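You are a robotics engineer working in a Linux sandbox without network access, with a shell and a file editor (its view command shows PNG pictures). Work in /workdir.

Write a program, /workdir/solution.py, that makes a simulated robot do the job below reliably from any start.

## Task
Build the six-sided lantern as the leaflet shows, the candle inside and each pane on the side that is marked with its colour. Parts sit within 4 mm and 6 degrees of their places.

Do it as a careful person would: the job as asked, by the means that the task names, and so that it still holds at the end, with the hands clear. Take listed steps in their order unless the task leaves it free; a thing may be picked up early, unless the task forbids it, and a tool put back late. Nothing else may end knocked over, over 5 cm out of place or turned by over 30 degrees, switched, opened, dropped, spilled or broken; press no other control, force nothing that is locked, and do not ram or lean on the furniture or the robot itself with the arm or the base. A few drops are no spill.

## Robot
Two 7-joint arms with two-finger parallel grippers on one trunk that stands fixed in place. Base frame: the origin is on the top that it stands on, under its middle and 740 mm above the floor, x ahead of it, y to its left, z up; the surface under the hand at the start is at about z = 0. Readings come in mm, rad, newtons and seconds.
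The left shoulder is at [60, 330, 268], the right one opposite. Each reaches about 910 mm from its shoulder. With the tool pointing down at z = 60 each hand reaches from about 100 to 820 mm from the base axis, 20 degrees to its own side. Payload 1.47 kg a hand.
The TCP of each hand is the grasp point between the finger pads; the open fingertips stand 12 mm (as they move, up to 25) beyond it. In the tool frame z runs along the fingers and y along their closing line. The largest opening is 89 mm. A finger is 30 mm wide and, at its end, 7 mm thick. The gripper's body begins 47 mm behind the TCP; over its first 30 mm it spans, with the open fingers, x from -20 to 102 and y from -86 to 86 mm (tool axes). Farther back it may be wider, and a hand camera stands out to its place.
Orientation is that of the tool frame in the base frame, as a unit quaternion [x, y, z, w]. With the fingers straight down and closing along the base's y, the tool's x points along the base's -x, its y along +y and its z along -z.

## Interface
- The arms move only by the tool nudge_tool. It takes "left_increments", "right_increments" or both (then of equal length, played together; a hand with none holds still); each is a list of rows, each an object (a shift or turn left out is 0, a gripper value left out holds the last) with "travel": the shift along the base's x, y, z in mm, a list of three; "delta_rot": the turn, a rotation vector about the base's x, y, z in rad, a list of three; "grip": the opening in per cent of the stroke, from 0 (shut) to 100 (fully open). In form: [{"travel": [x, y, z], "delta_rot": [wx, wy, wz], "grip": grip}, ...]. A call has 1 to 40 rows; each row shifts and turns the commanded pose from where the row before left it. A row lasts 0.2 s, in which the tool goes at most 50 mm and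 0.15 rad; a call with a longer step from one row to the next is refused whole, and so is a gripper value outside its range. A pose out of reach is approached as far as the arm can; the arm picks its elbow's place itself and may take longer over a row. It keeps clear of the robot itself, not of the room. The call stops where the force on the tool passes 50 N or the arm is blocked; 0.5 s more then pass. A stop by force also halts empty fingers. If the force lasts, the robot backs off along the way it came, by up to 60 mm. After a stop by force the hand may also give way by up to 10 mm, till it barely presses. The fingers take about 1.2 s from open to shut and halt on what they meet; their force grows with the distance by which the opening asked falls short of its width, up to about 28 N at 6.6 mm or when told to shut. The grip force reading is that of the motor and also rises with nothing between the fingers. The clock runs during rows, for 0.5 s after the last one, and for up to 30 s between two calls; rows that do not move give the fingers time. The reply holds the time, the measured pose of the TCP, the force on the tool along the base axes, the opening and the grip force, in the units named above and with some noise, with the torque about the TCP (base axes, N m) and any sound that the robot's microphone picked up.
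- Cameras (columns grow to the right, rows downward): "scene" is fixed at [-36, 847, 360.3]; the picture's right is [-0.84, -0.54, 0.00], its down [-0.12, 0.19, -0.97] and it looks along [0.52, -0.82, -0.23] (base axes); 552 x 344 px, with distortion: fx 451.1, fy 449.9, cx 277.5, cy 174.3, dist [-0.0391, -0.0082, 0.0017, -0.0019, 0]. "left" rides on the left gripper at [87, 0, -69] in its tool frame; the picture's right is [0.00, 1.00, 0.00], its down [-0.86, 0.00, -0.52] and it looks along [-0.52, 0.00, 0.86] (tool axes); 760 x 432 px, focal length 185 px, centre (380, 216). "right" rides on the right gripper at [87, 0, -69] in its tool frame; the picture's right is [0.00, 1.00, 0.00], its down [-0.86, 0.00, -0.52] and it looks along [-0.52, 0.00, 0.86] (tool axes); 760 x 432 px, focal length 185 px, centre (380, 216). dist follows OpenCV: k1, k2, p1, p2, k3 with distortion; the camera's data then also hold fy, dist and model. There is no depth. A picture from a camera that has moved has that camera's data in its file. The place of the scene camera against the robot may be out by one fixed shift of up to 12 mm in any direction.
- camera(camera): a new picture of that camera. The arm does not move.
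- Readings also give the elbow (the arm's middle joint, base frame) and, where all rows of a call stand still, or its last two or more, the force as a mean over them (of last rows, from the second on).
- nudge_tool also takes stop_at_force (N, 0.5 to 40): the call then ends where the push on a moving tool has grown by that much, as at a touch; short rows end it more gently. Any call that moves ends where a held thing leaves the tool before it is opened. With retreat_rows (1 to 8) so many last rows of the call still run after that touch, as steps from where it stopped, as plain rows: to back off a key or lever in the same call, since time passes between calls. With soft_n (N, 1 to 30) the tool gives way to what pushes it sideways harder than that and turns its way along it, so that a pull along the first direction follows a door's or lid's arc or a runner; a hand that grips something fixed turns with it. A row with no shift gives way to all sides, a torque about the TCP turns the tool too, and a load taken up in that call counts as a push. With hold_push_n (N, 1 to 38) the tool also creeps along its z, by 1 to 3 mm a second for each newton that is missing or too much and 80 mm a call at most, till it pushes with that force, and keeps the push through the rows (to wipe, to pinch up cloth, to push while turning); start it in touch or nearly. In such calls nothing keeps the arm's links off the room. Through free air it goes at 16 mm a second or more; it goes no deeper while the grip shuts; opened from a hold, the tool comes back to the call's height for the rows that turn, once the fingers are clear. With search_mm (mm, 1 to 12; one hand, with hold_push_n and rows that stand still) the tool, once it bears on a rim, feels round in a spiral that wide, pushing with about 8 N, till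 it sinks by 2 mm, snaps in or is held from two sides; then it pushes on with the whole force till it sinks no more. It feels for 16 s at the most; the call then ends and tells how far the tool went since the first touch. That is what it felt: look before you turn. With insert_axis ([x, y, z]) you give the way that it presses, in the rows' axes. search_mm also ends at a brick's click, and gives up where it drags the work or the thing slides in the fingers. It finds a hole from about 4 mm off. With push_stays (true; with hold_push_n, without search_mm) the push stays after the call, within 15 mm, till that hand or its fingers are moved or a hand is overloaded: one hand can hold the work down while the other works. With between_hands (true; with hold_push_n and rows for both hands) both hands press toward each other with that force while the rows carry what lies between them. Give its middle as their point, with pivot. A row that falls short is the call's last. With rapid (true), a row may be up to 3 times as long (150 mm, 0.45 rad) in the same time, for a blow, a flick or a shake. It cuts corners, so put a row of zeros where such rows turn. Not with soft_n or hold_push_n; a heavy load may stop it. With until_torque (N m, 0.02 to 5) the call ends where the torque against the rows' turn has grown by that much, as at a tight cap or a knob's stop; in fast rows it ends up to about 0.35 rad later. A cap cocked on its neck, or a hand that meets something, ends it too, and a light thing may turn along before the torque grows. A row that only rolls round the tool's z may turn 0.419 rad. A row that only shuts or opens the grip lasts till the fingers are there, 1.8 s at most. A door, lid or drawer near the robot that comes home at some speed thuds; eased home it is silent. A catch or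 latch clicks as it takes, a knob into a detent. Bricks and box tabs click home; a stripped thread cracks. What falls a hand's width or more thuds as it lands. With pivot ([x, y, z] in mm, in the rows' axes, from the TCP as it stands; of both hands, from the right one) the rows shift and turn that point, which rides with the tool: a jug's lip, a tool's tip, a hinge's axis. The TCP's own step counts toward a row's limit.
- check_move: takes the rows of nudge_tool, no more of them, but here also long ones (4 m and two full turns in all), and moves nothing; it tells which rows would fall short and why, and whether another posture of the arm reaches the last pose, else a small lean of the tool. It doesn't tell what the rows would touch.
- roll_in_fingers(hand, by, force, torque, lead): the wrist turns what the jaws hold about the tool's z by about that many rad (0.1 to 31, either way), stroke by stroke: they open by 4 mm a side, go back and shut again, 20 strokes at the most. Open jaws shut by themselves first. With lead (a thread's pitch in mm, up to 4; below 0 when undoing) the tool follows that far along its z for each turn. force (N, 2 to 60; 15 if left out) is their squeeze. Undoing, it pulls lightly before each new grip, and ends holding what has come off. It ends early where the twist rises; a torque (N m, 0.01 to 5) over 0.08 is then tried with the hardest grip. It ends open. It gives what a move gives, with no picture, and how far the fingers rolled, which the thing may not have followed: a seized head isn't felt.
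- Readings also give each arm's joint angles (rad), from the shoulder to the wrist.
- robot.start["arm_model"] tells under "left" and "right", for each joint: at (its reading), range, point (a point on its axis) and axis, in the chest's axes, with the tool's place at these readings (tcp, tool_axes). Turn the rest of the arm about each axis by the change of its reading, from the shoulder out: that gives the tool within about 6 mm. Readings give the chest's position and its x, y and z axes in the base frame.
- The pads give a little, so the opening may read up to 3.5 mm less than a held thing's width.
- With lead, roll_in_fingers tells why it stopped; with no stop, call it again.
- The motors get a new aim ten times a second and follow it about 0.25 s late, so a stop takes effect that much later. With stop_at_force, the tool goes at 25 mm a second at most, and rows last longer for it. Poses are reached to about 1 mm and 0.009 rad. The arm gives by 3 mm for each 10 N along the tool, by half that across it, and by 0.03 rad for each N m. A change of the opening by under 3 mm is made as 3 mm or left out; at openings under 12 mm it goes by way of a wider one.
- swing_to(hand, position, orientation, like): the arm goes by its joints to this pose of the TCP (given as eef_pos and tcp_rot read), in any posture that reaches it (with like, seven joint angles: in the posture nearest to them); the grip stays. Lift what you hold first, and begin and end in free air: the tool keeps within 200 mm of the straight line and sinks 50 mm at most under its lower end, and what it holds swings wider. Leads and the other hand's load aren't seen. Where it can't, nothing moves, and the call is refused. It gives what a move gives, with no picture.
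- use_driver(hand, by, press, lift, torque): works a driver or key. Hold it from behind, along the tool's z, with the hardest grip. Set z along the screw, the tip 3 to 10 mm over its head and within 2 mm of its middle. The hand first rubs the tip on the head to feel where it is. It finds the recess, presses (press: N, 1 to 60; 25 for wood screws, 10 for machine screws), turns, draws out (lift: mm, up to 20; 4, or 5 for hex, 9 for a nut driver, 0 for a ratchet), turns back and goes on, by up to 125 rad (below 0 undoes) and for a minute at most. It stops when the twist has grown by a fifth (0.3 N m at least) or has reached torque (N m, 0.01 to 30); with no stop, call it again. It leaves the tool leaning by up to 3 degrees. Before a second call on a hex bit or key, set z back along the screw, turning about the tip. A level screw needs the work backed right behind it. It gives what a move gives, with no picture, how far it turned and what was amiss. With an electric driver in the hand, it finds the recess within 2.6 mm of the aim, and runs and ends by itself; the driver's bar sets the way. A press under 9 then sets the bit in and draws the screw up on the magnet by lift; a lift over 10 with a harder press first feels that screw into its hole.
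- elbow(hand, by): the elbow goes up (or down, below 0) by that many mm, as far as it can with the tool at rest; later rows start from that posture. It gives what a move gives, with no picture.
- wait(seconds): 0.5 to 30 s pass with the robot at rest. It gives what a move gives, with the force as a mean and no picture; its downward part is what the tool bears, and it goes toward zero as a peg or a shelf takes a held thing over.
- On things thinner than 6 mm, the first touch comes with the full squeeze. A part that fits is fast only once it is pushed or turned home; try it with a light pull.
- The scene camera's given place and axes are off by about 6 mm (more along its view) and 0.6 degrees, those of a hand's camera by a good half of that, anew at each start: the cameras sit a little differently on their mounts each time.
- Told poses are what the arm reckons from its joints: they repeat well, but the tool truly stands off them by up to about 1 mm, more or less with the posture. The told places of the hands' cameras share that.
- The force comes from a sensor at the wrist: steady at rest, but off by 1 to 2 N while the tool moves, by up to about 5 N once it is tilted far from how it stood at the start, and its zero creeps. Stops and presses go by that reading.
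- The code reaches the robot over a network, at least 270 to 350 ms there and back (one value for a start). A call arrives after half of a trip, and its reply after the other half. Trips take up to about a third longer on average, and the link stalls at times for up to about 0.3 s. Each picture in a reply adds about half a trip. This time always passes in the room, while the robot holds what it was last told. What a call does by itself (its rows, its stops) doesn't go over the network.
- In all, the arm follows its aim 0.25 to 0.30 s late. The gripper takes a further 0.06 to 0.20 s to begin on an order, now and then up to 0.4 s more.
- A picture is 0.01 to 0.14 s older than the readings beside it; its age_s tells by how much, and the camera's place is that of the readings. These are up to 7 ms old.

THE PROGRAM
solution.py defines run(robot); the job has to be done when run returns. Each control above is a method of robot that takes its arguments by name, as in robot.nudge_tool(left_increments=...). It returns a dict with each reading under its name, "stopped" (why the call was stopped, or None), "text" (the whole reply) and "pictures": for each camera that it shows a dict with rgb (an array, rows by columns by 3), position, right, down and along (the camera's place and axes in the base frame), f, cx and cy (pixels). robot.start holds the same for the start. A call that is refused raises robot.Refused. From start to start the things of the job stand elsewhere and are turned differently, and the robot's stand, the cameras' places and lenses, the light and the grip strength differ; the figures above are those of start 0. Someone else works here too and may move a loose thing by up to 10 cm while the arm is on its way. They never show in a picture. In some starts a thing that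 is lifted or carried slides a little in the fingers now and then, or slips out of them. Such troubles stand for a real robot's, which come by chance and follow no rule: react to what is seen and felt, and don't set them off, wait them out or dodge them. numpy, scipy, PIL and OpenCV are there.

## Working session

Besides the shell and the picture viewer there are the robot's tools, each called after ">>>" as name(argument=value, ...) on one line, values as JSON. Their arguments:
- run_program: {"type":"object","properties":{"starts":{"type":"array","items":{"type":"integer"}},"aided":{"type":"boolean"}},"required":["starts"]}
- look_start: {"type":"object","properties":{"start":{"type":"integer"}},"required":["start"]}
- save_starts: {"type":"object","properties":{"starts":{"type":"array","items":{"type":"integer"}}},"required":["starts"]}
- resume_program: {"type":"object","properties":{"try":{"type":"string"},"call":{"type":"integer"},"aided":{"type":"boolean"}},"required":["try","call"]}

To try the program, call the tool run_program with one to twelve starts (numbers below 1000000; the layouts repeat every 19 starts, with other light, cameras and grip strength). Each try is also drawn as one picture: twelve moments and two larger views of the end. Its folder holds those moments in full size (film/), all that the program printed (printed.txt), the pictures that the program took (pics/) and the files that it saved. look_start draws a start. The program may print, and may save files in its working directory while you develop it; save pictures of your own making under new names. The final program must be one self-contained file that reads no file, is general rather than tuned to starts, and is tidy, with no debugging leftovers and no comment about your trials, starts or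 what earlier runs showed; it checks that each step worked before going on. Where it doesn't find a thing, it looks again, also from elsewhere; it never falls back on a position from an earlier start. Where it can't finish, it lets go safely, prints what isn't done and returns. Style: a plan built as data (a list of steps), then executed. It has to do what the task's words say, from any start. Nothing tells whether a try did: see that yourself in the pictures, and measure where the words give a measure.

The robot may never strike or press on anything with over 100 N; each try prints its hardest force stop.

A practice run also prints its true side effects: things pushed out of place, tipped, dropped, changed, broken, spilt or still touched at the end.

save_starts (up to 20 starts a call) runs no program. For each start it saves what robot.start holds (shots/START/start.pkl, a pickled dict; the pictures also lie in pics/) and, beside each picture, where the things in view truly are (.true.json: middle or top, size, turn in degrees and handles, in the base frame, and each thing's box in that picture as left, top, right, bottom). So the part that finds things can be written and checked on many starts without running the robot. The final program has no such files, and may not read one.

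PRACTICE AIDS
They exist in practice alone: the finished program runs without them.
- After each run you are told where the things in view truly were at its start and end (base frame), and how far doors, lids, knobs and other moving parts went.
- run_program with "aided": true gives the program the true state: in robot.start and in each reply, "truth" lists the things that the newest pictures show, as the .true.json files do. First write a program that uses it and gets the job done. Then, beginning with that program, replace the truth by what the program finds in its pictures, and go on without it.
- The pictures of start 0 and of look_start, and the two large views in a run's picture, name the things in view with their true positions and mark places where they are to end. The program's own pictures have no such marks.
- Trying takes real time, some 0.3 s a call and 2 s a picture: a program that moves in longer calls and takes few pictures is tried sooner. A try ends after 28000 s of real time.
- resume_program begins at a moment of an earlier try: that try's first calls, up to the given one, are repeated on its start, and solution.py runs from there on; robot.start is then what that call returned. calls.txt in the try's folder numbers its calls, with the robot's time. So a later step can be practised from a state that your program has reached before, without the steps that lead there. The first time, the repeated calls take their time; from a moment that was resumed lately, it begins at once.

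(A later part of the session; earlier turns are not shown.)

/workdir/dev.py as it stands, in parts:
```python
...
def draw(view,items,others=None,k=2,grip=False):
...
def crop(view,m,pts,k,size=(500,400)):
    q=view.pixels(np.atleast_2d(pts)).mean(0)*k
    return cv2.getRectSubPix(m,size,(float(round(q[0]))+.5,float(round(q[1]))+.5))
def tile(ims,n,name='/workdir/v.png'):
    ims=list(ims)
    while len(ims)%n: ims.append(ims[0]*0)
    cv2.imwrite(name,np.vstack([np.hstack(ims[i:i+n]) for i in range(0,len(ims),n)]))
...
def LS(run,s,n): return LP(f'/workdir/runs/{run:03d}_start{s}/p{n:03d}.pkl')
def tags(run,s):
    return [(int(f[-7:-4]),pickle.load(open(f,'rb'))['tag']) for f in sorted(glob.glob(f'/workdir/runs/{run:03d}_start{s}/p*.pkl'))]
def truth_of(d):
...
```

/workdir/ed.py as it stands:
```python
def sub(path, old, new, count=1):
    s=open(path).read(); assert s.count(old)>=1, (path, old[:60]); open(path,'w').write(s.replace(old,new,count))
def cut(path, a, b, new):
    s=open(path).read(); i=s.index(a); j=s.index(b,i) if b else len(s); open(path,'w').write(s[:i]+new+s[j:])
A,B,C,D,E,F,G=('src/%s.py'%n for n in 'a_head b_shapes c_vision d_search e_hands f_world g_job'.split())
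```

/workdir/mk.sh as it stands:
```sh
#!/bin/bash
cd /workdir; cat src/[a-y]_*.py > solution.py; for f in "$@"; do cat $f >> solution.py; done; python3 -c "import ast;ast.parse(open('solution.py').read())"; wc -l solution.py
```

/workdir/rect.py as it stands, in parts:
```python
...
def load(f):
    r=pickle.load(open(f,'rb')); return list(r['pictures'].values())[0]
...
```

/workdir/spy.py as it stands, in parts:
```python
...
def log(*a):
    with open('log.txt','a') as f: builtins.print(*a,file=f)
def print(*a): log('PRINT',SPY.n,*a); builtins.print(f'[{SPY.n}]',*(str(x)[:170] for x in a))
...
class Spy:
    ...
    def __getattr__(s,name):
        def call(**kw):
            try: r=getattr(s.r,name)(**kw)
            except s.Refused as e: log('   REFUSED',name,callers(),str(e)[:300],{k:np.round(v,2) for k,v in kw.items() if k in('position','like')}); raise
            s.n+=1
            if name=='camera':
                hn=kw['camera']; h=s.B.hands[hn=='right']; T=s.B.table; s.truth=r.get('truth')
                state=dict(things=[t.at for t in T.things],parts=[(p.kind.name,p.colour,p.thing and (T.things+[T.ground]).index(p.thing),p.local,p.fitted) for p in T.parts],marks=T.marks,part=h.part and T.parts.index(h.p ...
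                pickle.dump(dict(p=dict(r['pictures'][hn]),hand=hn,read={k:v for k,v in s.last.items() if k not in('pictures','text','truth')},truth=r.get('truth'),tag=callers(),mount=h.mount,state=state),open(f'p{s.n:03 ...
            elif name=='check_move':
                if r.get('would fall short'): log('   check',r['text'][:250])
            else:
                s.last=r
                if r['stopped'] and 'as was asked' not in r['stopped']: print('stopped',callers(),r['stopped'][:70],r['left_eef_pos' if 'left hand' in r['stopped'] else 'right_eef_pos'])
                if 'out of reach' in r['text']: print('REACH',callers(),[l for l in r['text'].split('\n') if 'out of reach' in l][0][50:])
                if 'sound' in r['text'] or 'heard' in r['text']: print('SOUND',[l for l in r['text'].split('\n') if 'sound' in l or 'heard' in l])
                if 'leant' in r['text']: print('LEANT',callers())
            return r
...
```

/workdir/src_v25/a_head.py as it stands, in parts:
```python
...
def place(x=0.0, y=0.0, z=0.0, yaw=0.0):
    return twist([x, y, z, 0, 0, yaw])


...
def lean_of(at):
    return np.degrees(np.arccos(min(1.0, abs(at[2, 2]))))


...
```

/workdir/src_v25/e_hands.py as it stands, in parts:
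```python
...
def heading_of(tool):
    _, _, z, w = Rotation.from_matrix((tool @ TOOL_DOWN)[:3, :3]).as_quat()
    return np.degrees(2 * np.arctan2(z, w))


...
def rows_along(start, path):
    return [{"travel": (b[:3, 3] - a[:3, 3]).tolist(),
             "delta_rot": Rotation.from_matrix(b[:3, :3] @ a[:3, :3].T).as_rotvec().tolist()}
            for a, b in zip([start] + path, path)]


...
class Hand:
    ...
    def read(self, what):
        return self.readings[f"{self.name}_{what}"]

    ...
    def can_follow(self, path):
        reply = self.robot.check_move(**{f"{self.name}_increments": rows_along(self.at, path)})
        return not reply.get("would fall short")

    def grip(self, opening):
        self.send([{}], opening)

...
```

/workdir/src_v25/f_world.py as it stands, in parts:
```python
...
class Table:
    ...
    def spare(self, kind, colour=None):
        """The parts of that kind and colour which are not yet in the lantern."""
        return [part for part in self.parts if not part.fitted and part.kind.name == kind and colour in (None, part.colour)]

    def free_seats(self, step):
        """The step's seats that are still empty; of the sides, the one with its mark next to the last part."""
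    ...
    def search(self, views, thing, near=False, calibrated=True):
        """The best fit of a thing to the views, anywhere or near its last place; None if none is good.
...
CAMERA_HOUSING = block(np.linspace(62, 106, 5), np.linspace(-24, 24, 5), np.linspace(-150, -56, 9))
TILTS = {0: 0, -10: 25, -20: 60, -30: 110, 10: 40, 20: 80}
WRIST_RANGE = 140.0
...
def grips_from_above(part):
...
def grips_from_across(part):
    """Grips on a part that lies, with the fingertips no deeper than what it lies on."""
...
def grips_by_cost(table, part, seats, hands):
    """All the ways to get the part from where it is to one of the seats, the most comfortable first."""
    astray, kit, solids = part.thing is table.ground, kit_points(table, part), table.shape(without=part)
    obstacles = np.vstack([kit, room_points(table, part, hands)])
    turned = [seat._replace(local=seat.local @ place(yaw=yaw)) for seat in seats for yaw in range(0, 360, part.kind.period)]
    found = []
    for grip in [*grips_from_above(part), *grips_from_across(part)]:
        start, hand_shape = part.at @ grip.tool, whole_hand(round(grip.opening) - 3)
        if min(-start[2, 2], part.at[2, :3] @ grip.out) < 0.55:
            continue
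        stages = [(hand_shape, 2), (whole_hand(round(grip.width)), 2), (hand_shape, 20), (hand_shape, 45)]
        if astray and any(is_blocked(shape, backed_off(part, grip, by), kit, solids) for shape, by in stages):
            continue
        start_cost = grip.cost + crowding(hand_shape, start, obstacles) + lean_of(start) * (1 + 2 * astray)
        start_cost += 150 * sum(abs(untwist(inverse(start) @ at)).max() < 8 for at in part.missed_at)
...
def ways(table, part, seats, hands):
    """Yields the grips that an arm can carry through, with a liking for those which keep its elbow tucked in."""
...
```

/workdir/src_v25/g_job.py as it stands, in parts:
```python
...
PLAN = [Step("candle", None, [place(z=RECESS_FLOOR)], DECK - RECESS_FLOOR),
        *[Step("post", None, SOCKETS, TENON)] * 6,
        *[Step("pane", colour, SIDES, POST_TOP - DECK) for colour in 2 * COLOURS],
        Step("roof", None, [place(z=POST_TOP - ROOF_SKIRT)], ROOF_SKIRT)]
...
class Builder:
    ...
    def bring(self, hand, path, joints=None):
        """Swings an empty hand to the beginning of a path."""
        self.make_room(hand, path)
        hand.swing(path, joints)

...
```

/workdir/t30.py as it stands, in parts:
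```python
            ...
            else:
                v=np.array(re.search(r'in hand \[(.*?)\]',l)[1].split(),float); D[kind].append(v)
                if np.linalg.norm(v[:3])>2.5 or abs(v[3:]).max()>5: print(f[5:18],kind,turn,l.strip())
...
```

>>> run_program(starts=[6], aided=true)

```text
start 6: the program ran to its end; ended at 195 s after 108 calls; force stops 0; side effects: none; picture: runs/031_start6/film.png
truly, at the start (base frame, mm): lantern plinth middle [409.0, -72.0, 11.0], turned 174.0 degrees; lantern post middle [284.0, 264.0, 70.0], turned -82.0 degrees; lantern post middle [293.0, 210.0, 70.0], turned -82.0 degrees; lantern post middle [301.0, 155.0, 70.0], turned -82.0 degrees; lantern post middle [344.0, 273.0, 70.0], turned -82.0 degrees; lantern post middle [352.0, 219.0, 70.0], turned -82.0 degrees; lantern post middle [360.0, 164.0, 70.0], turned -82.0 degrees; orange pane middle [265.0, -212.0, 62.0], turned -113.0 degrees; green pane middle [316.0, -233.0, 62.0], turned -113.0 degrees; blue pane middle [232.0, -289.0, 62.0], turned -113.0 degrees; orange pane middle [333.0, -332.0, 62.0], turned -113.0 degrees; green pane middle [363.0, -254.0, 62.0], turned -113.0 degrees; blue pane middle [283.0, -311.0, 62.0], turned -113.0 degrees; flameless votive middle [118.0, 237.0, 34.0], turned 164.0 degrees; lantern roof middle [567.0, 306.0, 51.0], turned -74.0 degrees; pane holder middle [297.0, -271.0, 12.0], turned -113.0 degrees
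truly, at the end (base frame, mm): lantern plinth middle [409.0, -72.0, 11.0], turned 174.0 degrees; lantern post middle [284.0, 264.0, 70.0], turned -82.0 degrees; lantern post middle [293.0, 210.0, 70.0], turned -82.0 degrees; lantern post middle [301.0, 155.0, 70.0], turned -82.0 degrees; lantern post middle [344.0, 273.0, 70.0], turned -82.0 degrees; lantern post middle [352.0, 219.0, 70.0], turned -82.0 degrees; lantern post middle [360.0, 164.0, 70.0], turned -82.0 degrees; orange pane middle [265.0, -212.0, 62.0], turned -113.0 degrees; green pane middle [316.0, -233.0, 62.0], turned -113.0 degrees; blue pane middle [232.0, -289.0, 62.0], turned -113.0 degrees; orange pane middle [333.0, -332.0, 62.0], turned -113.0 degrees; green pane middle [363.0, -254.0, 62.0], turned -113.0 degrees; blue pane middle [283.0, -311.0, 62.0], turned -113.0 degrees; flameless votive middle [118.0, 237.0, 34.0], turned 164.0 degrees; lantern roof middle [567.0, 306.0, 51.0], turned -74.0 degrees; pane holder middle [297.0, -271.0, 12.0], turned -113.0 degrees
 z 70.0 miss 32.7 None [ 0.84 -0.69 -0.1   3.    0.07  1.34  0.23]
    z 50.0 miss 52.6 None [ 0.84 -0.69 -0.1   3.    0.07  1.34  0.23]
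left 165 -30 wrist 43 16 [ 0.88 -0.48 -0.11  2.34  0.21  1.73  0.52] left hand would fall short: row 8, 14, 15, 16 (row 8: the arm would meet the robot's body; short by 17.0 mm and 0.0 rad; no clear posture reaches the last pose from here) ['stopped', 'text', 'left hand would fall short', 'truth', 'pictures']
    z 200.0 miss 16.2 None [ 0.68 -0.92 -0.07  2.77  0.14  1.77  0.39]
    z 95.0 miss 12.0 None [ 0.41 -0.77  0.25  3.01  0.31  1.41  0.15]
    z 70.0 miss 37.1 None [ 0.41 -0.77  0.25  3.01  0.31  1.41  0.15]
    z 50.0 miss 57.1 None [ 0.41 -0.77  0.25  3.01  0.31  1.41  0.15]
left 90 -36 wrist -32 16 [ 1.06 -0.36  0.15  2.26 -0.17  1.82 -0.38] every row is in reach ['stopped', 'text', 'every row is in reach', 'truth', 'pictures']
left 105 -36 wrist -17 16 [ 1.02 -0.32  0.1   2.22 -0.09  1.85 -0.2 ] every row is in reach ['stopped', 'text', 'every row is in reach', 'truth', 'pictures']
left 120 -36 wrist -2 16 [ 0.97 -0.3   0.04  2.2  -0.01  1.86 -0.03] every row is in reach ['stopped', 'text', 'every row is in reach', 'truth', 'pictures']
left 135 -36 wrist 13 16 [ 0.9  -0.31  0.02  2.21  0.08  1.86  0.12] every row is in reach ['stopped', 'text', 'every row is in reach', 'truth', 'pictures']
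left 150 -36 wrist 28 16 [ 0.9  -0.34 -0.08  2.24  0.16  1.84  0.3 ] left hand would fall short: row 14, 15, 16 (row 14: the arm would meet the robot's body; short by 20.0 mm and 0.0 rad; no clear posture reaches the last pose from here; it does with the tool turned by ['stopped', 'text', 'left hand would fall short', 'truth', 'pictures']
    z 95.0 miss 6.6 None [ 0.84 -0.53 -0.11  2.94  0.09  1.35  0.19]
    z 70.0 miss 31.8 None [ 0.84 -0.53 -0.11  2.94  0.09  1.35  0.19]
    z 50.0 miss 51.8 None [ 0.84 -0.53 -0.11  2.94  0.09  1.35  0.19]
left 165 -36 wrist 43 16 [ 0.86 -0.39 -0.12  2.29  0.24  1.79  0.48] left hand would fall short: row 8, 14, 15, 16 (row 8: the arm would meet the robot's body; short by 17.0 mm and 0.0 rad; no clear posture reaches the last pose from here) ['stopped', 'text', 'left hand would fall short', 'truth', 'pictures']
    z 200.0 miss 16.7 None [ 0.67 -0.8  -0.09  2.74  0.15  1.79  0.36]
    z 95.0 miss 12.5 None [ 0.32 -0.61  0.3   2.95  0.32  1.42  0.1 ]
    z 70.0 miss 37.6 None [ 0.32 -0.62  0.3   2.95  0.32  1.42  0.1 ]
    z 50.0 miss 57.6 None [ 0.32 -0.62  0.3   2.95  0.32  1.42  0.1 ]
```

```bash
cd /workdir && cut -c1-150 runs/031_start6/printed.txt | head -12; cat > e10.py <<'E'

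def run(robot):
    import pickle
    np.set_printoptions(precision=2,suppress=True,linewidth=200)
    class R:
        def __getattr__(s,n): return getattr(robot,n)
    r=R(); r.start=dict(START); r.start.update(robot.start)
    B=Builder(r); T=B.table
    for t,at in zip(T.things,[place(409,-72,0,-6.3),place(568.7,306.5,0,-14.4),place(324.9,214.9,0,98.4),place(298.4,-270.7,0,66.7),place(117,239.8)]): t.at=at
    part=T.spare('candle')[0]
    for way in islice(ways(T,part,T.free_seats(PLAN[0]),B.hands),12):
        try:
            B.bring(way.hand,way.path,way.joints); rep=robot.check_move(left_increments=rows_along(way.hand.at,way.path))['text'][:100]
        except Trouble as e: rep=str(e)
        print(round(heading_of(way.grip.tool)),round(lean_of(way.grip.tool)),way.path[0][:3,3],way.joints,rep)
E
python3 - <<'E'
import pickle
s=pickle.load(open('/workdir/shots/6/start.pkl','rb')); s={k:v for k,v in s.items() if k not in('pictures','truth','text')}
open('/workdir/e10.py','a').write('\nSTART='+repr(s)+'\n')
E
./mk.sh e10.py
```

```text
left 90 -30 wrist -32 16 [ 1.05 -0.44  0.13  2.31 -0.15  1.76 -0.4 ] every row is in reach ['stopped', 'text', 'every row is in reach', 'truth', 'pict
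left 105 -30 wrist -17 16 [ 1.02 -0.4   0.08  2.27 -0.08  1.78 -0.22] every row is in reach ['stopped', 'text', 'every row is in reach', 'truth', 'pic
left 120 -30 wrist -2 16 [ 0.99 -0.39  0.04  2.26 -0.01  1.79 -0.04] every row is in reach ['stopped', 'text', 'every row is in reach', 'truth', 'pict
left 135 -30 wrist 13 16 [ 0.97 -0.4  -0.04  2.27  0.06  1.78  0.15] every row is in reach ['stopped', 'text', 'every row is in reach', 'truth', 'pict
left 150 -30 wrist 28 16 [ 0.88 -0.43 -0.04  2.29  0.15  1.77  0.32] left hand would fall short: row 14, 15, 16 (row 14: the arm would meet the robot'
    z 95.0 miss 7.8 None [ 0.84 -0.69 -0.1   3.    0.07  1.34  0.23]
    z 70.0 miss 32.7 None [ 0.84 -0.69 -0.1   3.    0.07  1.34  0.23]
    z 50.0 miss 52.6 None [ 0.84 -0.69 -0.1   3.    0.07  1.34  0.23]
left 165 -30 wrist 43 16 [ 0.88 -0.48 -0.11  2.34  0.21  1.73  0.52] left hand would fall short: row 8, 14, 15, 16 (row 8: the arm would meet the robo
    z 200.0 miss 16.2 None [ 0.68 -0.92 -0.07  2.77  0.14  1.77  0.39]
    z 95.0 miss 12.0 None [ 0.41 -0.77  0.25  3.01  0.31  1.41  0.15]
    z 70.0 miss 37.1 None [ 0.41 -0.77  0.25  3.01  0.31  1.41  0.15]
1898 solution.py
```

>>> resume_program(try="runs/028_start6", call=29, aided=true)

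```text
start 6: the program ran to its end; ended at 73 s after 12 calls; force stops 0; side effects: none; picture: runs/032_start6/film.png
truly, at the start (base frame, mm): lantern plinth middle [409.0, -72.0, 11.0], turned 174.0 degrees; lantern post middle [284.0, 264.0, 70.0], turned -82.0 degrees; lantern post middle [293.0, 210.0, 70.0], turned -82.0 degrees; lantern post middle [301.0, 155.0, 70.0], turned -82.0 degrees; lantern post middle [344.0, 273.0, 70.0], turned -82.0 degrees; lantern post middle [352.0, 219.0, 70.0], turned -82.0 degrees; lantern post middle [360.0, 164.0, 70.0], turned -82.0 degrees; orange pane middle [265.0, -212.0, 62.0], turned -113.0 degrees; green pane middle [316.0, -233.0, 62.0], turned -113.0 degrees; blue pane middle [232.0, -289.0, 62.0], turned -113.0 degrees; orange pane middle [333.0, -332.0, 62.0], turned -113.0 degrees; green pane middle [363.0, -254.0, 62.0], turned -113.0 degrees; blue pane middle [283.0, -311.0, 62.0], turned -113.0 degrees; flameless votive middle [118.0, 237.0, 34.0], turned 164.0 degrees; lantern roof middle [567.0, 306.0, 51.0], turned -74.0 degrees; pane holder middle [297.0, -271.0, 12.0], turned -113.0 degrees
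truly, at the end (base frame, mm): lantern plinth middle [409.0, -72.0, 11.0], turned 174.0 degrees; lantern post middle [284.0, 264.0, 70.0], turned -82.0 degrees; lantern post middle [293.0, 210.0, 70.0], turned -82.0 degrees; lantern post middle [301.0, 155.0, 70.0], turned -82.0 degrees; lantern post middle [344.0, 273.0, 70.0], turned -82.0 degrees; lantern post middle [352.0, 219.0, 70.0], turned -82.0 degrees; lantern post middle [360.0, 164.0, 70.0], turned -82.0 degrees; orange pane middle [265.0, -212.0, 62.0], turned -113.0 degrees; green pane middle [316.0, -233.0, 62.0], turned -113.0 degrees; blue pane middle [232.0, -289.0, 62.0], turned -113.0 degrees; orange pane middle [333.0, -332.0, 62.0], turned -113.0 degrees; green pane middle [363.0, -254.0, 62.0], turned -113.0 degrees; blue pane middle [283.0, -311.0, 62.0], turned -113.0 degrees; flameless votive middle [118.0, 237.0, 34.0], turned 164.0 degrees; lantern roof middle [567.0, 306.0, 51.0], turned -74.0 degrees; leaflet middle [644.0, -83.0, 133.0], turned -81.0 degrees
120 50 [123.48 228.57 280.  ] [ 0.28 -0.61  0.63  2.42  0.07  2.07 -0.37] the left arm cannot swing there (it found no way there; nothing moved)
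105 50 [120.36 227.27 280.  ] [ 0.37 -0.67  0.7   2.44  0.01  2.04 -0.53] the left arm cannot swing there (it found no way there; nothing moved)
120 50 [123.48 228.57 280.  ] [ 0.28 -0.61  0.63  2.42  0.07  2.07 -0.37] the left arm cannot swing there (it found no way there; nothing moved)
90 50 [117.   226.83 280.  ] [ 0.27 -0.91  0.88  2.47  0.03  2.01 -0.88] the left arm cannot swing there (it found no way there; nothing moved)
105 50 [120.36 227.27 280.  ] [ 0.37 -0.67  0.7   2.44  0.01  2.04 -0.53] the left arm cannot swing there (it found no way there; nothing moved)
120 50 [123.48 228.57 280.  ] [ 0.28 -0.61  0.63  2.42  0.07  2.07 -0.37] the left arm cannot swing there (it found no way there; nothing moved)
90 50 [117.   226.83 280.  ] [ 0.27 -0.91  0.88  2.47  0.03  2.01 -0.88] the left arm cannot swing there (it found no way there; nothing moved)
105 50 [120.36 227.27 280.  ] [ 0.37 -0.67  0.7   2.44  0.01  2.04 -0.53] the left arm cannot swing there (it found no way there; nothing moved)
120 50 [123.48 228.57 280.  ] [ 0.28 -0.61  0.63  2.42  0.07  2.07 -0.37] the left arm cannot swing there (it found no way there; nothing moved)
105 50 [120.36 227.27 280.  ] [ 0.37 -0.67  0.7   2.44  0.01  2.04 -0.53] the left arm cannot swing there (it found no way there; nothing moved)
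120 50 [123.48 228.57 280.  ] [ 0.28 -0.61  0.63  2.42  0.07  2.07 -0.37] the left arm cannot swing there (it found no way there; nothing moved)
105 50 [120.36 227.27 280.  ] [ 0.37 -0.67  0.7   2.44  0.01  2.04 -0.53] the left arm cannot swing there (it found no way there; nothing moved)
```

```bash
cd /workdir && python3 - <<'E'
exec(open('ed.py').read())
sub(E,'''        return not reply.get("would fall short")''','''        return f"{self.name} hand would fall short" not in reply''')
sub('spy.py',"if r.get('would fall short'): log('   check',r['text'][:250])","if 'fall short' in r['text']: print('CHECK',r['text'][:200])")
sub(F,"TILTS = {0: 0, -10: 25, -20: 60, -30: 110, 10: 40, 20: 80}","TILTS = {0: 0, -10: 25, -20: 60, -30: 110, -36: 170, 10: 40, 20: 80}")
sub(F,"    for grip in [*grips_from_above(part), *grips_from_across(part)]:","    for grip in [*grips_from_above(part), *(grips_from_across(part) if astray else ())]:")
E
grep -n "FOUND\|WAY\|INJ\|stopped\|pane:" runs/028_start2/log.txt | cut -c1-200 | head -40; sed -n '/^PRINT 6[0-2][0-9]/,+3p' runs/028_start2/log.txt | cut -c1-220 | head -30
```

```text
21:PRINT 42 candle: INJECTED DROP u 1.05
34:PRINT 57 FOUND ('table', '[374. 337.  19.] err [-0.2 -0.8 -0. ] lean 90.0/90 yaw -24/157') 
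35:PRINT 60 WAY pass left cost 300 lean 0
41:PRINT 82 WAY seat right cost 40 lean 10
112:PRINT 280 stopped follow<glide<rise<take<fetch stopped in row 10 (left hand): the held thing left the tool; the comma [293.4, 420.6, 273.1]
114:PRINT 280 post: the left arm did not get there (stopped in row 10 (left hand): the held thing left the tool; the commanded pose is now the measured one)
121:PRINT 295 FOUND ('table', '[228. 405.  32.] err [-1.8  2.3  1. ] lean 90.0/90 yaw -119/-118') 
122:PRINT 298 WAY pass left cost 344 lean 0
129:PRINT 322 WAY seat right cost 0 lean 0
135:PRINT 337 post: INJECTED DROP u 0.30
142:PRINT 353 FOUND ('table', '[454. -57.   9.] err [-1.4 -0.1 -0.1] lean 90.0/90 yaw 37/-143') 
143:PRINT 356 WAY pass left cost 344 lean 0
148:PRINT 366 stopped follow<glide<rise<take<fetch stopped in row 1 (left hand): the held thing left the tool; the comman [424.4, -16.3, 51.0]
149:PRINT 366 post: the left arm did not get there (stopped in row 1 (left hand): the held thing left the tool; the commanded pose is now the measured one)
156:PRINT 383 FOUND ('table', '[450. -56.   9.] err [-1.2 -0.5 -0. ] lean 90.0/90 yaw 38/-142') 
157:PRINT 385 WAY pass right cost 333 lean 0
170:PRINT 416 FOUND ('table', '[ 395. -270.    9.] err [-1.1 -0.4 -0.1] lean 90.0/90 yaw 100/-80') 
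171:PRINT 418 WAY pass right cost 300 lean 0
183:PRINT 444 FOUND ('table', '[ 316. -217.    9.] err [-0.2  0.7 -0. ] lean 90.0/90 yaw -86/95') 
184:PRINT 446 WAY pass right cost 300 lean 0
191:PRINT 470 WAY seat left cost 60 lean 0
209:PRINT 515 blue pane: INJECTED DROP u 0.89
222:PRINT 531 FOUND ('table', '[260.   3.  73.] err [27.4  2.6 11.3] lean 32.6/5 yaw 173/-100') 
223:PRINT 534 WAY seat left cost 0 lean 33
226:PRINT 536 blue pane: it is not where it was seen
233:PRINT 552 FOUND ('table', '[259. -22.  25.] err [-1.2  0.7 -1. ] lean 90.0/90 yaw -11/-11') 
234:PRINT 552 NO WAY ways
255:PRINT 612 WAY move right cost 662 lean 20
261:PRINT 626 blue pane: the right arm did not get there (out of reach)
262:PRINT 627 stopped follow<glide<rise<free_hands<look_for stopped in row 9 (right hand): the arm was blocked (forearm on somethi [360.4, -317.8, 151.9]
264:PRINT 627 blue pane: the right arm did not get there (stopped in row 9 (right hand): the arm was blocked (forearm on something outside); the commanded pose is now the measured one)
265:PRINT 628 stopped follow<glide<rise<free_hands<look_for stopped in row 3 (right hand): the arm was blocked (forearm on somethi [360.0, -307.6, 159.9]
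267:PRINT 628 blue pane: the right arm did not get there (stopped in row 3 (right hand): the arm was blocked (forearm on something outside); the commanded pose is now the measured one)
268:PRINT 629 stopped follow<glide<rise<free_hands<look_for stopped in row 2 (right hand): the arm was blocked (forearm on somethi [360.4, -308.9, 167.9]
270:PRINT 629 blue pane: the right arm did not get there (stopped in row 2 (right hand): the arm was blocked (forearm on something outside); the commanded pose is now the measured one)
271:PRINT 630 stopped follow<glide<rise<free_hands<look_for stopped in row 3 (right hand): the arm was blocked (forearm on somethi [360.7, -310.0, 184.1]
273:PRINT 630 blue pane: the right arm did not get there (stopped in row 3 (right hand): the arm was blocked (forearm on something outside); the commanded pose is now the measured one)
274:PRINT 631 stopped follow<glide<rise<free_hands<look_for stopped in row 3 (right hand): the arm was blocked (forearm on somethi [360.5, -310.7, 199.4]
276:PRINT 631 blue pane: the right arm did not get there (stopped in row 3 (right hand): the arm was blocked (forearm on something outside); the commanded pose is now the measured one)
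277:PRINT 632 stopped follow<glide<rise<free_hands<look_for stopped in row 3 (right hand): the arm was blocked (forearm on somethi [360.7, -310.8, 216.0]
PRINT 612 WAY move right cost 662 lean 20
[612 1276s] BLUE PANE right turn -90 lean 70 r 330 wrist 24 24 cost 662
[614 1279s]   stray True s1.00 n49 [259. -22.  25.] err [-1.4  0.7 -1. ] lean 90.0/90 yaw -11/-11
[616 1281s]   stray True s1.00 n50 [259. -22.  25.] err [-1.2  0.6 -1. ] lean 90.0/90 yaw -11/-11
PRINT 626 REACH follow<glide<rise<free_hands<look_for arm can: row 2 (row 2: joint 5, 7 at its end (1 is at the shoulder); short by 13.0 mm and 0.0 rad)
PRINT 626 blue pane: the right arm did not get there (out of reach)
PRINT 627 stopped follow<glide<rise<free_hands<look_for stopped in row 9 (right hand): the arm was blocked (forearm on somethi [360.4, -317.8, 151.9]
PRINT 627 LEANT follow<glide<rise<free_hands<look_for
PRINT 627 blue pane: the right arm did not get there (stopped in row 9 (right hand): the arm was blocked (forearm on something outside); the commanded pose is now the measured one)
PRINT 628 stopped follow<glide<rise<free_hands<look_for stopped in row 3 (right hand): the arm was blocked (forearm on somethi [360.0, -307.6, 159.9]
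PRINT 628 LEANT follow<glide<rise<free_hands<look_for
PRINT 628 blue pane: the right arm did not get there (stopped in row 3 (right hand): the arm was blocked (forearm on something outside); the commanded pose is now the measured one)
PRINT 629 stopped follow<glide<rise<free_hands<look_for stopped in row 2 (right hand): the arm was blocked (forearm on somethi [360.4, -308.9, 167.9]
PRINT 629 LEANT follow<glide<rise<free_hands<look_for
PRINT 629 blue pane: the right arm did not get there (stopped in row 2 (right hand): the arm was blocked (forearm on something outside); the commanded pose is now the measured one)
PRINT 630 stopped follow<glide<rise<free_hands<look_for stopped in row 3 (right hand): the arm was blocked (forearm on somethi [360.7, -310.0, 184.1]
```

```bash
cd /workdir && cat t32.py; cat t39.py; cat mkset.py; grep -n "FOUND\|WAY\|INJ\|stopped\|pane:" runs/028_start8/log.txt | cut -c1-200 | head -24;  grep -n "close False" runs/028_start8/log.txt | head -5;  grep -n "close False" runs/028_start10/log.txt | head -5
```

```text
exec(open('dev.py').read())
run,s=int(sys.argv[1]),int(sys.argv[2]); ims=[]
for n in sys.argv[3:]:
    v=LS(run,s,int(n)); T=table_of(v); G=T.ground.parts
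    m=draw(v,[(p.kind.rough,p.at) for p in G],None,2)
    c=apply(G[0].at,[0,0,54]) if G else v.tool[:3,3]*[1,1,0.2]
    ims.append(crop(v,m,c,2,(500,400)))
tile(ims,3)
exec(open('t25.py').read().split("if len(sys.argv)>1 and sys.argv[1]=='tones'")[0])
import time
from multiprocessing import Pool
MID=dict(post=62,pane=54,candle=34,roof=51)
if not os.path.exists('set23.pkl'):
    pickle.dump([(F,F[0],i,t) for d,k,c,i,F,t in cases() if t],open('set23.pkl','wb'))
S=pickle.load(open('set23.pkl','rb'))+pickle.load(open('strayset.pkl','rb'))
OLD=pickle.load(open('strays.pkl','rb'))
def one(n):
    F,fs,i,t=S[n]; V=[LP(f) for f in F]; T=table_of(LP(fs)); part=T.parts[i]; k=part.kind.name; t0=time.time()
    for f,j,at,err in OLD:
        if f.split('/')[1]==fs.split('/')[1] and f<fs and err<8 and j!=i: T.parts[j].move_to(T.ground,at)
    part.move_to(None)
    if not T.find_stray(V,part,[part.home]): return n,None,f'{n} {fs[5:]} {k} {t["centre"]} {t["tilt"]} NONE',None
    w=worth_of(fit(part.views,part.kind.rough,part.at,T.shape(without=part),np.ones(6),reaches=(1,)),part.views,part,T.shape(without=part)); at=part.at; err=np.linalg.norm(apply(at,[0,0,MID[k]])-t['centre']); tilt=np.degrees(np.arccos(np.clip(at[2,2],-1,1)))
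    dt=abs(tilt-t['tilt']) if k!='pane' else abs(lean_of(at)-min(t['tilt'],180-t['tilt']))
    dy=abs(wrap(yaw_of(at)-t['yaw'],180)) if k=='pane' else 0
    v=part.views[0]; im=crop(v,draw(v,[(part.kind.rough,at)],T.shape(without=part),3),apply(at,[0,0,MID[k]]),3,(300,300)); cv2.putText(im,str(n),(3,16),0,.6,(0,0,255),2)
    return n,(err,dt,dy,w),f'{n} w{w:.2f} {fs[5:]} {k} {t["centre"]} {t["tilt"]} err {err:.1f} dt {dt:.1f} dy {dy:.1f} {time.time()-t0:.0f}s',im
if __name__=='__main__':
    with Pool(2) as P: R=P.map(one,[int(a) for a in sys.argv[1:]] or range(len(S)),1)
    bad=[r for r in R if r[1] is None or r[1][0]>4.5 or r[1][1]>5 or r[1][2]>5 or len(sys.argv)>1]
    for r in bad: print(r[2])
    print(np.sort([r[1][3] for r in R if r[1]])[:12].round(2))
    print(len(R),'bad',len(bad),'median',np.median([r[1] for r in R if r[1]],0))
    if any(r[3] is not None for r in bad): tile([r[3] for r in bad if r[3] is not None],5)
# collects look_for sequences that ended with a stray into strayset.pkl
exec(open('dev.py').read())
import re
KEY=dict(post='post',pane='pane',candle='votive',roof='roof'); MID=dict(post=62,pane=54,candle=34,roof=51)
OUT=[]
exec(open('t25.py').read().split("if __name__")[0].split('\n',1)[1]) if 0 else None
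def num(f): return int(re.findall(r'p(\d+).pkl',f)[0])
for d in sorted(x for a in sys.argv[1:] for x in glob.glob(f'runs/{a}_start*')):
    F=sorted(glob.glob(d+'/p*.pkl'),key=num); R=[pickle.load(open(f,'rb')) for f in F]; groups=[]; last=''
    for f,r in zip(F,R):
        t=r['tag']
        if 'look_for' in t and ('look_round' in t or 'look_over' in t):
            if 'look_round' in t and 'look_round' not in last or 'look_for' not in last: groups.append([])
            groups[-1].append((f,r))
        last=t
    seen=set()
    for g in groups:
        if len(g)<4: continue
        st=g[-1][1]['state']; lost=[i for i,p in enumerate(st['parts']) if p[2] is None]
        if len(lost)!=1: continue
        i=lost[0]; k=st['parts'][i][0]; T=table_of(LP(g[-1][0]))
        known=[apply(p.at,[0,0,MID[k]]) for p in T.parts if p.thing and p.kind.name==k]
        tr={tuple(t['centre']):t for f,r in g for t in r['truth'] or [] if t['name'].endswith(KEY[k]) and min([np.linalg.norm(c-t['centre']) for c in known],default=99)>7}
        if len(tr)!=1: print(g[0][0],k,'truth?',list(tr)); continue
        t=list(tr.values())[0]
        if tuple(t['centre']) in seen: continue
        seen.add(tuple(t['centre'])); OUT.append(([f for f,r in g][:7],g[-1][0],i,t))
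print(len(OUT)); pickle.dump(OUT,open('strayset.pkl','wb'))
33:PRINT 89 post: INJECTED DROP u -0.06
40:PRINT 104 FOUND ('table', '[170. 293.  20.] err [-0.7 -0.4 -1. ] lean 78.7/102 yaw -23/32') 
41:PRINT 107 WAY pass left cost 300 lean 32
47:PRINT 129 WAY seat right cost 60 lean 1
64:PRINT 173 post: INJECTED DROP u -0.17
67:PRINT 180 FOUND ('post holder', '[205. 413.  70.] err [ 1.5 -0.8  0. ] lean 0.0/0 yaw -105/-104') 
138:PRINT 377 green pane: INJECTED DROP u 1.01
151:PRINT 393 FOUND ('table', '[310.  36.   2.] err [-0.1  0.4  0. ] lean 90.0/90 yaw 66/-113') 
152:PRINT 396 WAY move left cost 724 lean 40
157:PRINT 406 green pane: the fingers did not get hold of it
164:PRINT 421 FOUND ('table', '[311.  37.   2.] err [0.7 0.6 0. ] lean 90.0/90 yaw 66/-113') 
165:PRINT 424 WAY move left cost 724 lean 40
170:PRINT 434 green pane: the fingers did not get hold of it
177:PRINT 449 FOUND ('table', '[311.  37.   2.] err [0.6 0.7 0. ] lean 90.0/90 yaw 66/-113') 
178:PRINT 452 WAY move left cost 724 lean 40
183:PRINT 462 green pane: the fingers did not get hold of it
190:PRINT 477 FOUND ('table', '[311.  37.   2.] err [0.5 0.5 0. ] lean 90.0/90 yaw 66/-113') 
191:PRINT 480 WAY move left cost 724 lean 40
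196:PRINT 490 green pane: the fingers did not get hold of it
203:PRINT 505 FOUND ('table', '[311.  37.   2.] err [0.5 0.7 0. ] lean 90.0/90 yaw 66/-113') 
204:PRINT 508 WAY move left cost 724 lean 40
209:PRINT 519 green pane: the fingers did not get hold of it
216:PRINT 534 FOUND ('table', '[311.  37.   2.] err [0.6 0.6 0. ] lean 90.0/90 yaw 66/-113') 
217:PRINT 537 WAY move left cost 724 lean 40
156:[406 836s]   close False opening 68.8 miss [ 42.3  -0.7 -49.2   0.   -0.   -0.1] force [0.6, -0.8, 0.2]
169:[434 903s]   close False opening 69.2 miss [ 42.5   0.3 -49.8  -0.1  -0.1   0.1] force [0.9, -0.8, 0.2]
182:[462 972s]   close False opening 69.2 miss [ 41.8   0.5 -49.6   0.1  -0.1   0. ] force [0.8, -1.0, 0.4]
195:[490 1038s]   close False opening 68.8 miss [ 41.6  -0.9 -49.6   0.3  -0.   -0.2] force [0.8, -1.0, 0.2]
208:[519 1108s]   close False opening 69.2 miss [ 42.6  -0.5 -50.1  -0.3  -0.1   0.1] force [0.9, -0.8, 0.4]
240:[605 1247s]   close False opening 69.3 miss [  0.9   0.3 -61.6  -0.1   0.1  -0.2] force [0.5, -0.2, -0.6]
```

```bash
cd /workdir && grep -n "close False\|WAY\|GREEN PANE" runs/028_start8/log.txt | sed -n 20,48p | cut -c1-160; python3 t32.py 28 8 398 400 735 763 790 387
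```

```text
218:[537 1156s] GREEN PANE left turn 90 lean 50 r 325 wrist 31 31 cost 724
221:[547 1178s]   close False opening 69.2 miss [ 42.   -0.1 -50.3  -0.1   0.    0.3] force [0.5, -0.8, 0.2]
230:PRINT 565 WAY move left cost 724 lean 40
231:[565 1222s] GREEN PANE left turn 90 lean 50 r 325 wrist 31 31 cost 724
234:[575 1244s]   close False opening 69.2 miss [ 42.    0.5 -49.5   0.4  -0.1   0. ] force [0.9, -1.1, 0.3]
243:PRINT 593 WAY move left cost 724 lean 40
244:[593 1291s] GREEN PANE left turn 90 lean 50 r 325 wrist 31 31 cost 724
247:[603 1314s]   close False opening 68.8 miss [ 42.1  -0.2 -49.8  -0.1  -0.1  -0.1] force [0.6, -1.2, 0.4]
256:PRINT 621 WAY move left cost 724 lean 40
257:[621 1360s] GREEN PANE left turn 90 lean 50 r 326 wrist 31 31 cost 724
260:[631 1383s]   close False opening 69.2 miss [ 42.   -0.5 -49.7   0.1   0.4  -0. ] force [0.5, -1.0, 0.3]
269:PRINT 646 NO WAY ways
270:PRINT 646 NO WAY shoves
271:[648 1428s] GREEN PANE right turn 180 lean 0 r 412 wrist 45 -81 cost 0
282:PRINT 680 NO WAY ways
291:PRINT 705 NO WAY ways
300:PRINT 731 WAY move left cost 756 lean 20
301:[731 1625s] GREEN PANE left turn -90 lean 70 r 325 wrist 32 32 cost 756
304:[741 1648s]   close False opening 59.6 miss [ 20.3  -0.6 -56.2  -0.   -0.2   0. ] force [0.4, -0.6, -0.3]
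313:PRINT 759 WAY move left cost 756 lean 20
314:[759 1692s] GREEN PANE left turn 90 lean 70 r 326 wrist 32 32 cost 756
317:[769 1715s]   close False opening 59.6 miss [ 19.9  -0.3 -56.2  -0.    0.1  -0.2] force [0.4, -0.6, -0.1]
326:PRINT 786 WAY move right cost 706 lean 20
327:[786 1757s] GREEN PANE right turn 90 lean 70 r 435 wrist 92 92 cost 706
330:[796 1778s]   close False opening 68.4 miss [-20.3   0.1 -56.8  -0.3  -0.   -0. ] force [0.9, -0.3, -1.3]
339:PRINT 815 WAY move left cost 756 lean 20
340:[815 1825s] GREEN PANE left turn 90 lean 70 r 326 wrist 32 32 cost 756
343:[825 1847s]   close False opening 60.0 miss [ 20.3   0.  -56.5   0.   -0.   -0.1] force [0.3, -0.7, 0.2]
352:PRINT 842 WAY move right cost 706 lean 20
```

View /workdir/v.png

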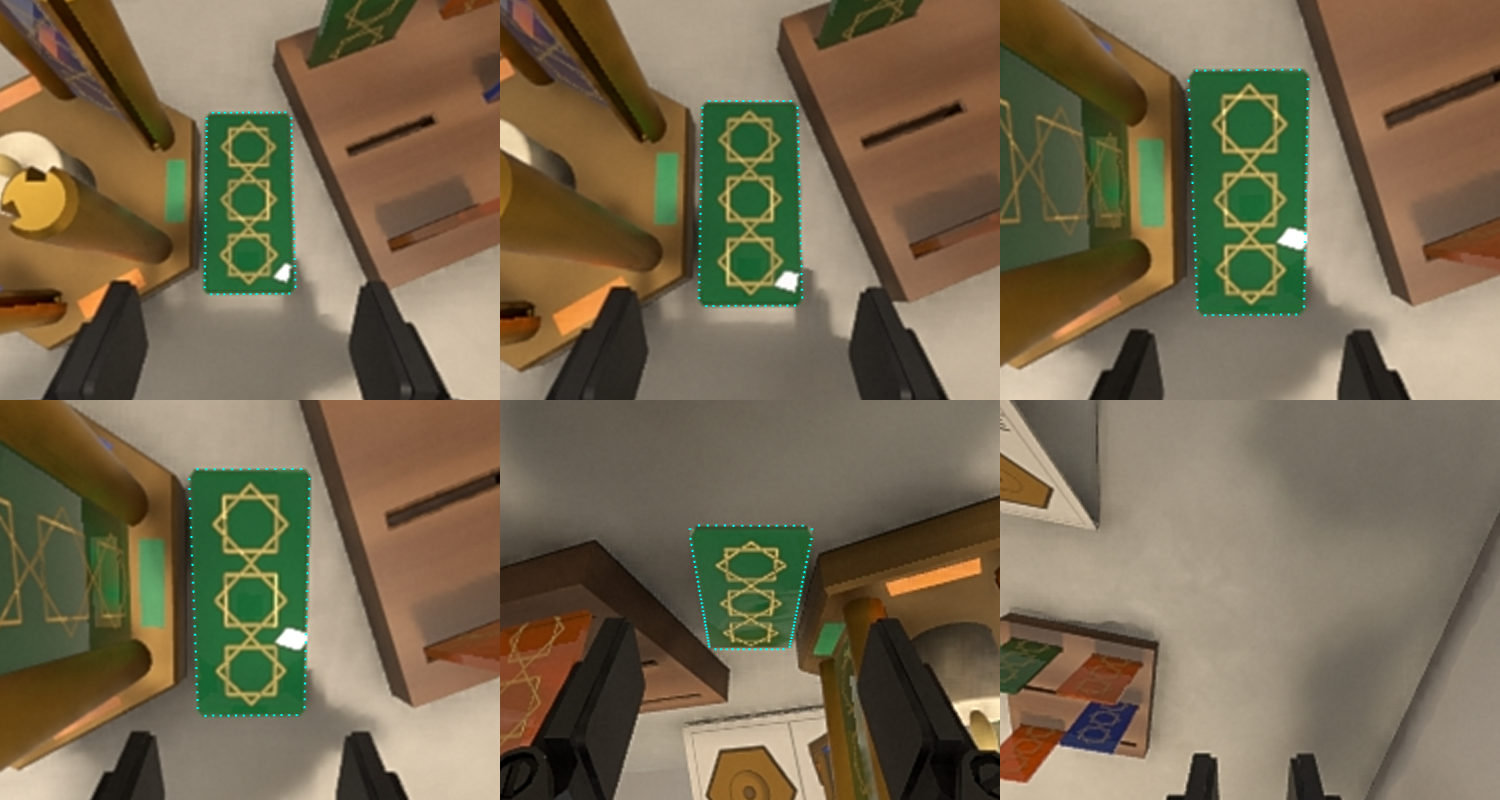

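```bash
cd /workdir && grep -n "PRINT" runs/028_start1/log.txt | cut -c1-200 | head -24; sed -n '/^PRINT 3[5-9][0-9] WAY/,/PRINT 398/p' runs/028_start1/log.txt | cut -c1-200 | tail -22; python3 -c "
exec(open('dev.py').read())
print([t for t in tags(28,1) if 395<t[0]<435])
ims=[]
for n,t in tags(28,1):
    if 398<n<432:
        v=LS(28,1,n); ims.append(crop(v,draw(v,[],None,2),[181,196,9],2,(300,300)))
tile(ims,5)
"
```

```text
42:PRINT 103 SOUND ['heard: thud']
43:PRINT 104 post: INJECTED DROP u 0.31
50:PRINT 119 FOUND ('table', '[253. 246.  22.] err [-1.5  0.3 -1.3] lean 77.7/104 yaw 13/44') 
51:PRINT 122 WAY pass left cost 300 lean 32
56:PRINT 133 stopped follow<glide<rise<take<fetch stopped in row 6 (left hand): the held thing left the tool; the comman [234.7, 242.9, 132.1]
57:PRINT 133 post: the left arm did not get there (stopped in row 6 (left hand): the held thing left the tool; the commanded pose is now the measured one)
64:PRINT 149 FOUND ('table', '[215. 250.   9.] err [-0.8  0.3 -0.2] lean 90.0/90 yaw 64/64') 
65:PRINT 151 WAY move left cost 666 lean 0
76:PRINT 180 FOUND ('table', '[369. 271.   9.] err [-0.7  0.2 -0. ] lean 90.0/90 yaw 11/10') 
77:PRINT 183 WAY pass left cost 300 lean 0
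81:PRINT 187 post: it is not where it was seen
88:PRINT 202 FOUND ('table', '[342. 196.   9.] err [-1.  -1.1 -0.1] lean 90.0/90 yaw 16/-165') 
89:PRINT 205 WAY pass left cost 300 lean 0
94:PRINT 225 TWO SIDES post s0.33 [ 0.3 -0.9 -1.  -0.1  0.1  0. ] [419. -59. 255.] err [-0.8 -0.6 -0.6] lean 0.3/0 yaw -52/-92
95:PRINT 227 WAY seat right cost 0 lean 0
111:PRINT 271 SOUND ['heard: thud']
112:PRINT 272 post: INJECTED DROP u 0.11
119:PRINT 287 FOUND ('table', '[198. 399.  79.] err [-2.1  0.1  4.6] lean 18.1/19 yaw -89/-90') 
120:PRINT 290 WAY seat left cost 120 lean 12
126:PRINT 309 TWO SIDES post s0.30 [ 1.  -1.1 -5.1 -0.4  0.6  0. ] [418.  54. 260.] err [-0.6  0.4 -0.2] lean 0.7/0 yaw -150/-149
150:PRINT 370 stopped follow<glide<rise<take<fetch stopped in row 5 (left hand): the held thing left the tool; the comman [268.9, 356.6, 196.0]
151:PRINT 370 post: the left arm did not get there (stopped in row 5 (left hand): the held thing left the tool; the commanded pose is now the measured one)
158:PRINT 386 FOUND ('table', '[241. 309.  32.] err [-1.6 -0.8  1. ] lean 90.0/90 yaw -29/-29') 
159:PRINT 388 WAY move left cost 644 lean 15
PRINT 388 WAY move left cost 644 lean 15
[388 798s] POST left turn 310 lean 90 r 193 wrist 84 84 cost 644
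[390 801s]   stray True s0.67 n87 [242. 310.  32.] err [-1.2 -0.   1. ] lean 90.0/90 yaw -29/-29
[392 803s]   stray True s0.69 n87 [242. 310.  32.] err [-1.   0.1  1. ] lean 90.0/90 yaw -29/-29
[396 812s]   close True opening 17.1 miss [ 0.5 -0.3  3.7 -0.  -0.1  0.3] force [0.1, 0.1, -0.1]
PRINT 398 stopped follow<glide<rise<take<fetch stopped in row 17 (left hand): the held thing left the tool; the comma [226.5, 262.4, 279.6]
[(397, 'look_over<look_for'), (399, 'look_over<look_for'), (401, 'look_over<look_for'), (403, 'look_over<look_for'), (405, 'look_over<look_for'), (407, 'look_over<look_for'), (409, 'look_over<look_for'), (412, 'look_over<look_for'), (415, 'look_over<look_for'), (417, 'look_over<look_for'), (419, 'look_over<look_for'), (401, 'look_round<look_for'), (403, 'look_round<look_for'), (405, 'look_round<look_for'), (407, 'look_over<look_for'), (409, 'look_over<look_for'), (411, 'look_over<look_for'), (413, 'look_over<look_for'), (415, 'look_over<look_for'), (417, 'look_over<look_for'), (419, 'look_over<look_for'), (421, 'look_over<look_for'), (424, 'look_over<look_for'), (427, 'look_over<look_for'), (429, 'look_over<look_for'), (431, 'look_over<look_for')]Traceback (most recent call last):
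  File "<string>", line 7, in <module>
    v=LS(28,1,n); ims.append(crop(v,draw(v,[],None,2),[181,196,9],2,(300,300)))
  File "<string>", line 32, in LS
  File "<string>", line 30, in LP
FileNotFoundError: [Errno 2] No such file or directory: '/workdir/runs/028_start1/p399.pkl'
```

View /workdir/v.png

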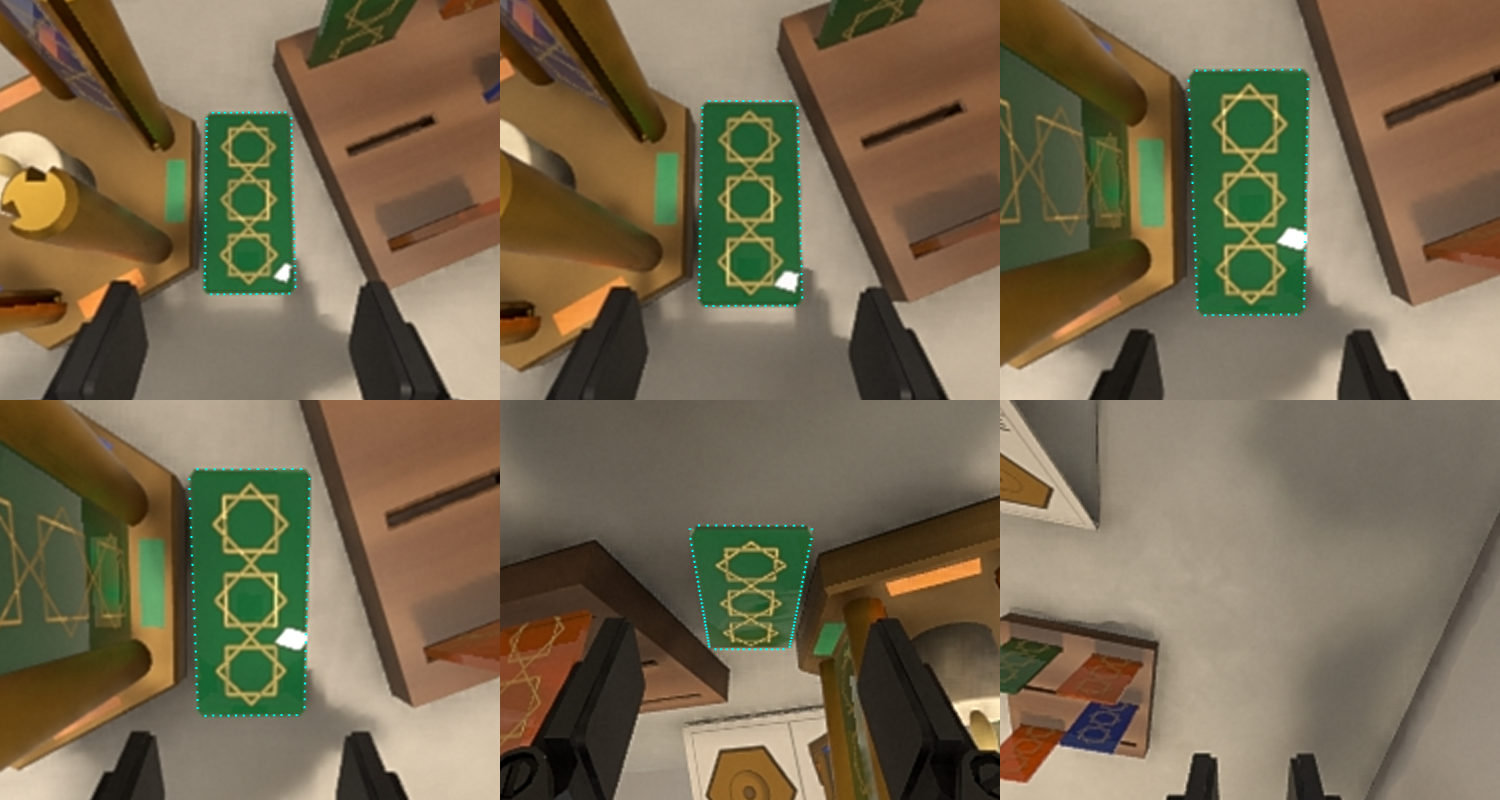

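```bash
cd /workdir && python3 - <<'E'
exec(open('ed.py').read())
sub('dev.py',"""    return [(int(f[-7:-4]),pickle.load(open(f,'rb'))['tag']) for f in sorted(glob.glob(f'/workdir/runs/{run:03d}_start{s}/p*.pkl'))]""",
"""    return sorted((int(os.path.basename(f)[1:-4]),pickle.load(open(f,'rb'))['tag']) for f in glob.glob(f'/workdir/runs/{run:03d}_start{s}/p*.pkl'))""")
import glob,re,collections
D=collections.defaultdict(list)
for d in sorted(glob.glob('runs/*_start*')):
    try: L=open(d+'/log.txt').read().split('\n')
    except: continue
    run,s=re.findall(r'(\d+)_start(\d+)',d)[0]
    n=sum('stopped' in l and 'left the tool' in l and ': the' not in l.split('stopped')[0] and l.split()[2]=='stopped' for l in L)
    sl=0;tot=0
    for l in L:
        m=re.search(r'in hand \[(.*?)\]',l)
        if m:
            v=[float(x) for x in m.group(1).split()]; tot+=1
            sl+=abs(v[2])>5
    if tot>8: D[int(s)].append(f'{run}:{n}/{sl}')
for s in sorted(D): print(s,D[s])
E
sed -n '/^\[35[0-9] .*POST/,/PRINT 370 post/p' runs/028_start1/log.txt | cut -c1-200; sed -n 356,372p runs/028_start1/calls.txt
```

```text
0 ['024:3/0']
1 ['014:0/28', '025:4/0', '028:3/0']
2 ['014:0/18', '025:1/0', '028:2/1']
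3 ['014:1/10', '028:0/0']
4 ['014:0/28', '024:0/4']
5 ['014:0/28', '025:2/0']
6 ['015:0/20', '025:1/0']
7 ['015:1/16', '024:1/0']
8 ['028:0/0']
9 ['015:0/28', '025:1/0', '028:3/0']
10 ['015:1/10', '025:0/0', '028:2/5']
11 ['015:0/28']
12 ['028:1/5']
13 ['015:0/28']
14 ['015:0/28']
16 ['015:0/28']
17 ['015:0/28']
19 ['018:0/1', '020:0/0']
20 ['018:0/6', '020:0/0']
21 ['022:0/0']
22 ['022:0/0']
23 ['022:0/0']
24 ['022:0/0']
25 ['022:1/4']
28 ['022:1/5']
29 ['022:0/0']
30 ['022:0/0']
31 ['022:0/2']
32 ['022:1/4']
[358 731s] POST left turn -30 lean 0 r 210 wrist 51 101 cost 10
[360 734s]   track post holder 238.4 357.5 0.0 y88.0 l0.0 s0.83 n432
[362 736s]   track post holder 238.5 357.6 0.0 y87.9 l0.0 s0.80 n433
[368 746s]   close True opening 17.6 miss [-0.2 -0.1 -0.   0.   0.  -0.2] force [0.2, 0.1, -0.2]
PRINT 370 stopped follow<glide<rise<take<fetch stopped in row 5 (left hand): the held thing left the tool; the comman [268.9, 356.6, 196.0]
PRINT 370 post: the left arm did not get there (stopped in row 5 (left hand): the held thing left the tool; the commanded pose is now the measured one)
356 728.3 s nudge_tool
357 731.2 s swing_to
358 731.5 s check_move
359 733.5 s nudge_tool
360 733.8 s camera
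361 735.7 s nudge_tool
362 736.0 s camera
363 737.6 s nudge_tool
364 740.4 s nudge_tool
365 741.8 s nudge_tool
366 743.2 s nudge_tool
367 744.7 s nudge_tool
368 746.3 s nudge_tool
369 748.1 s nudge_tool
370 749.6 s nudge_tool
371 751.5 s nudge_tool
372 753.9 s nudge_tool
```

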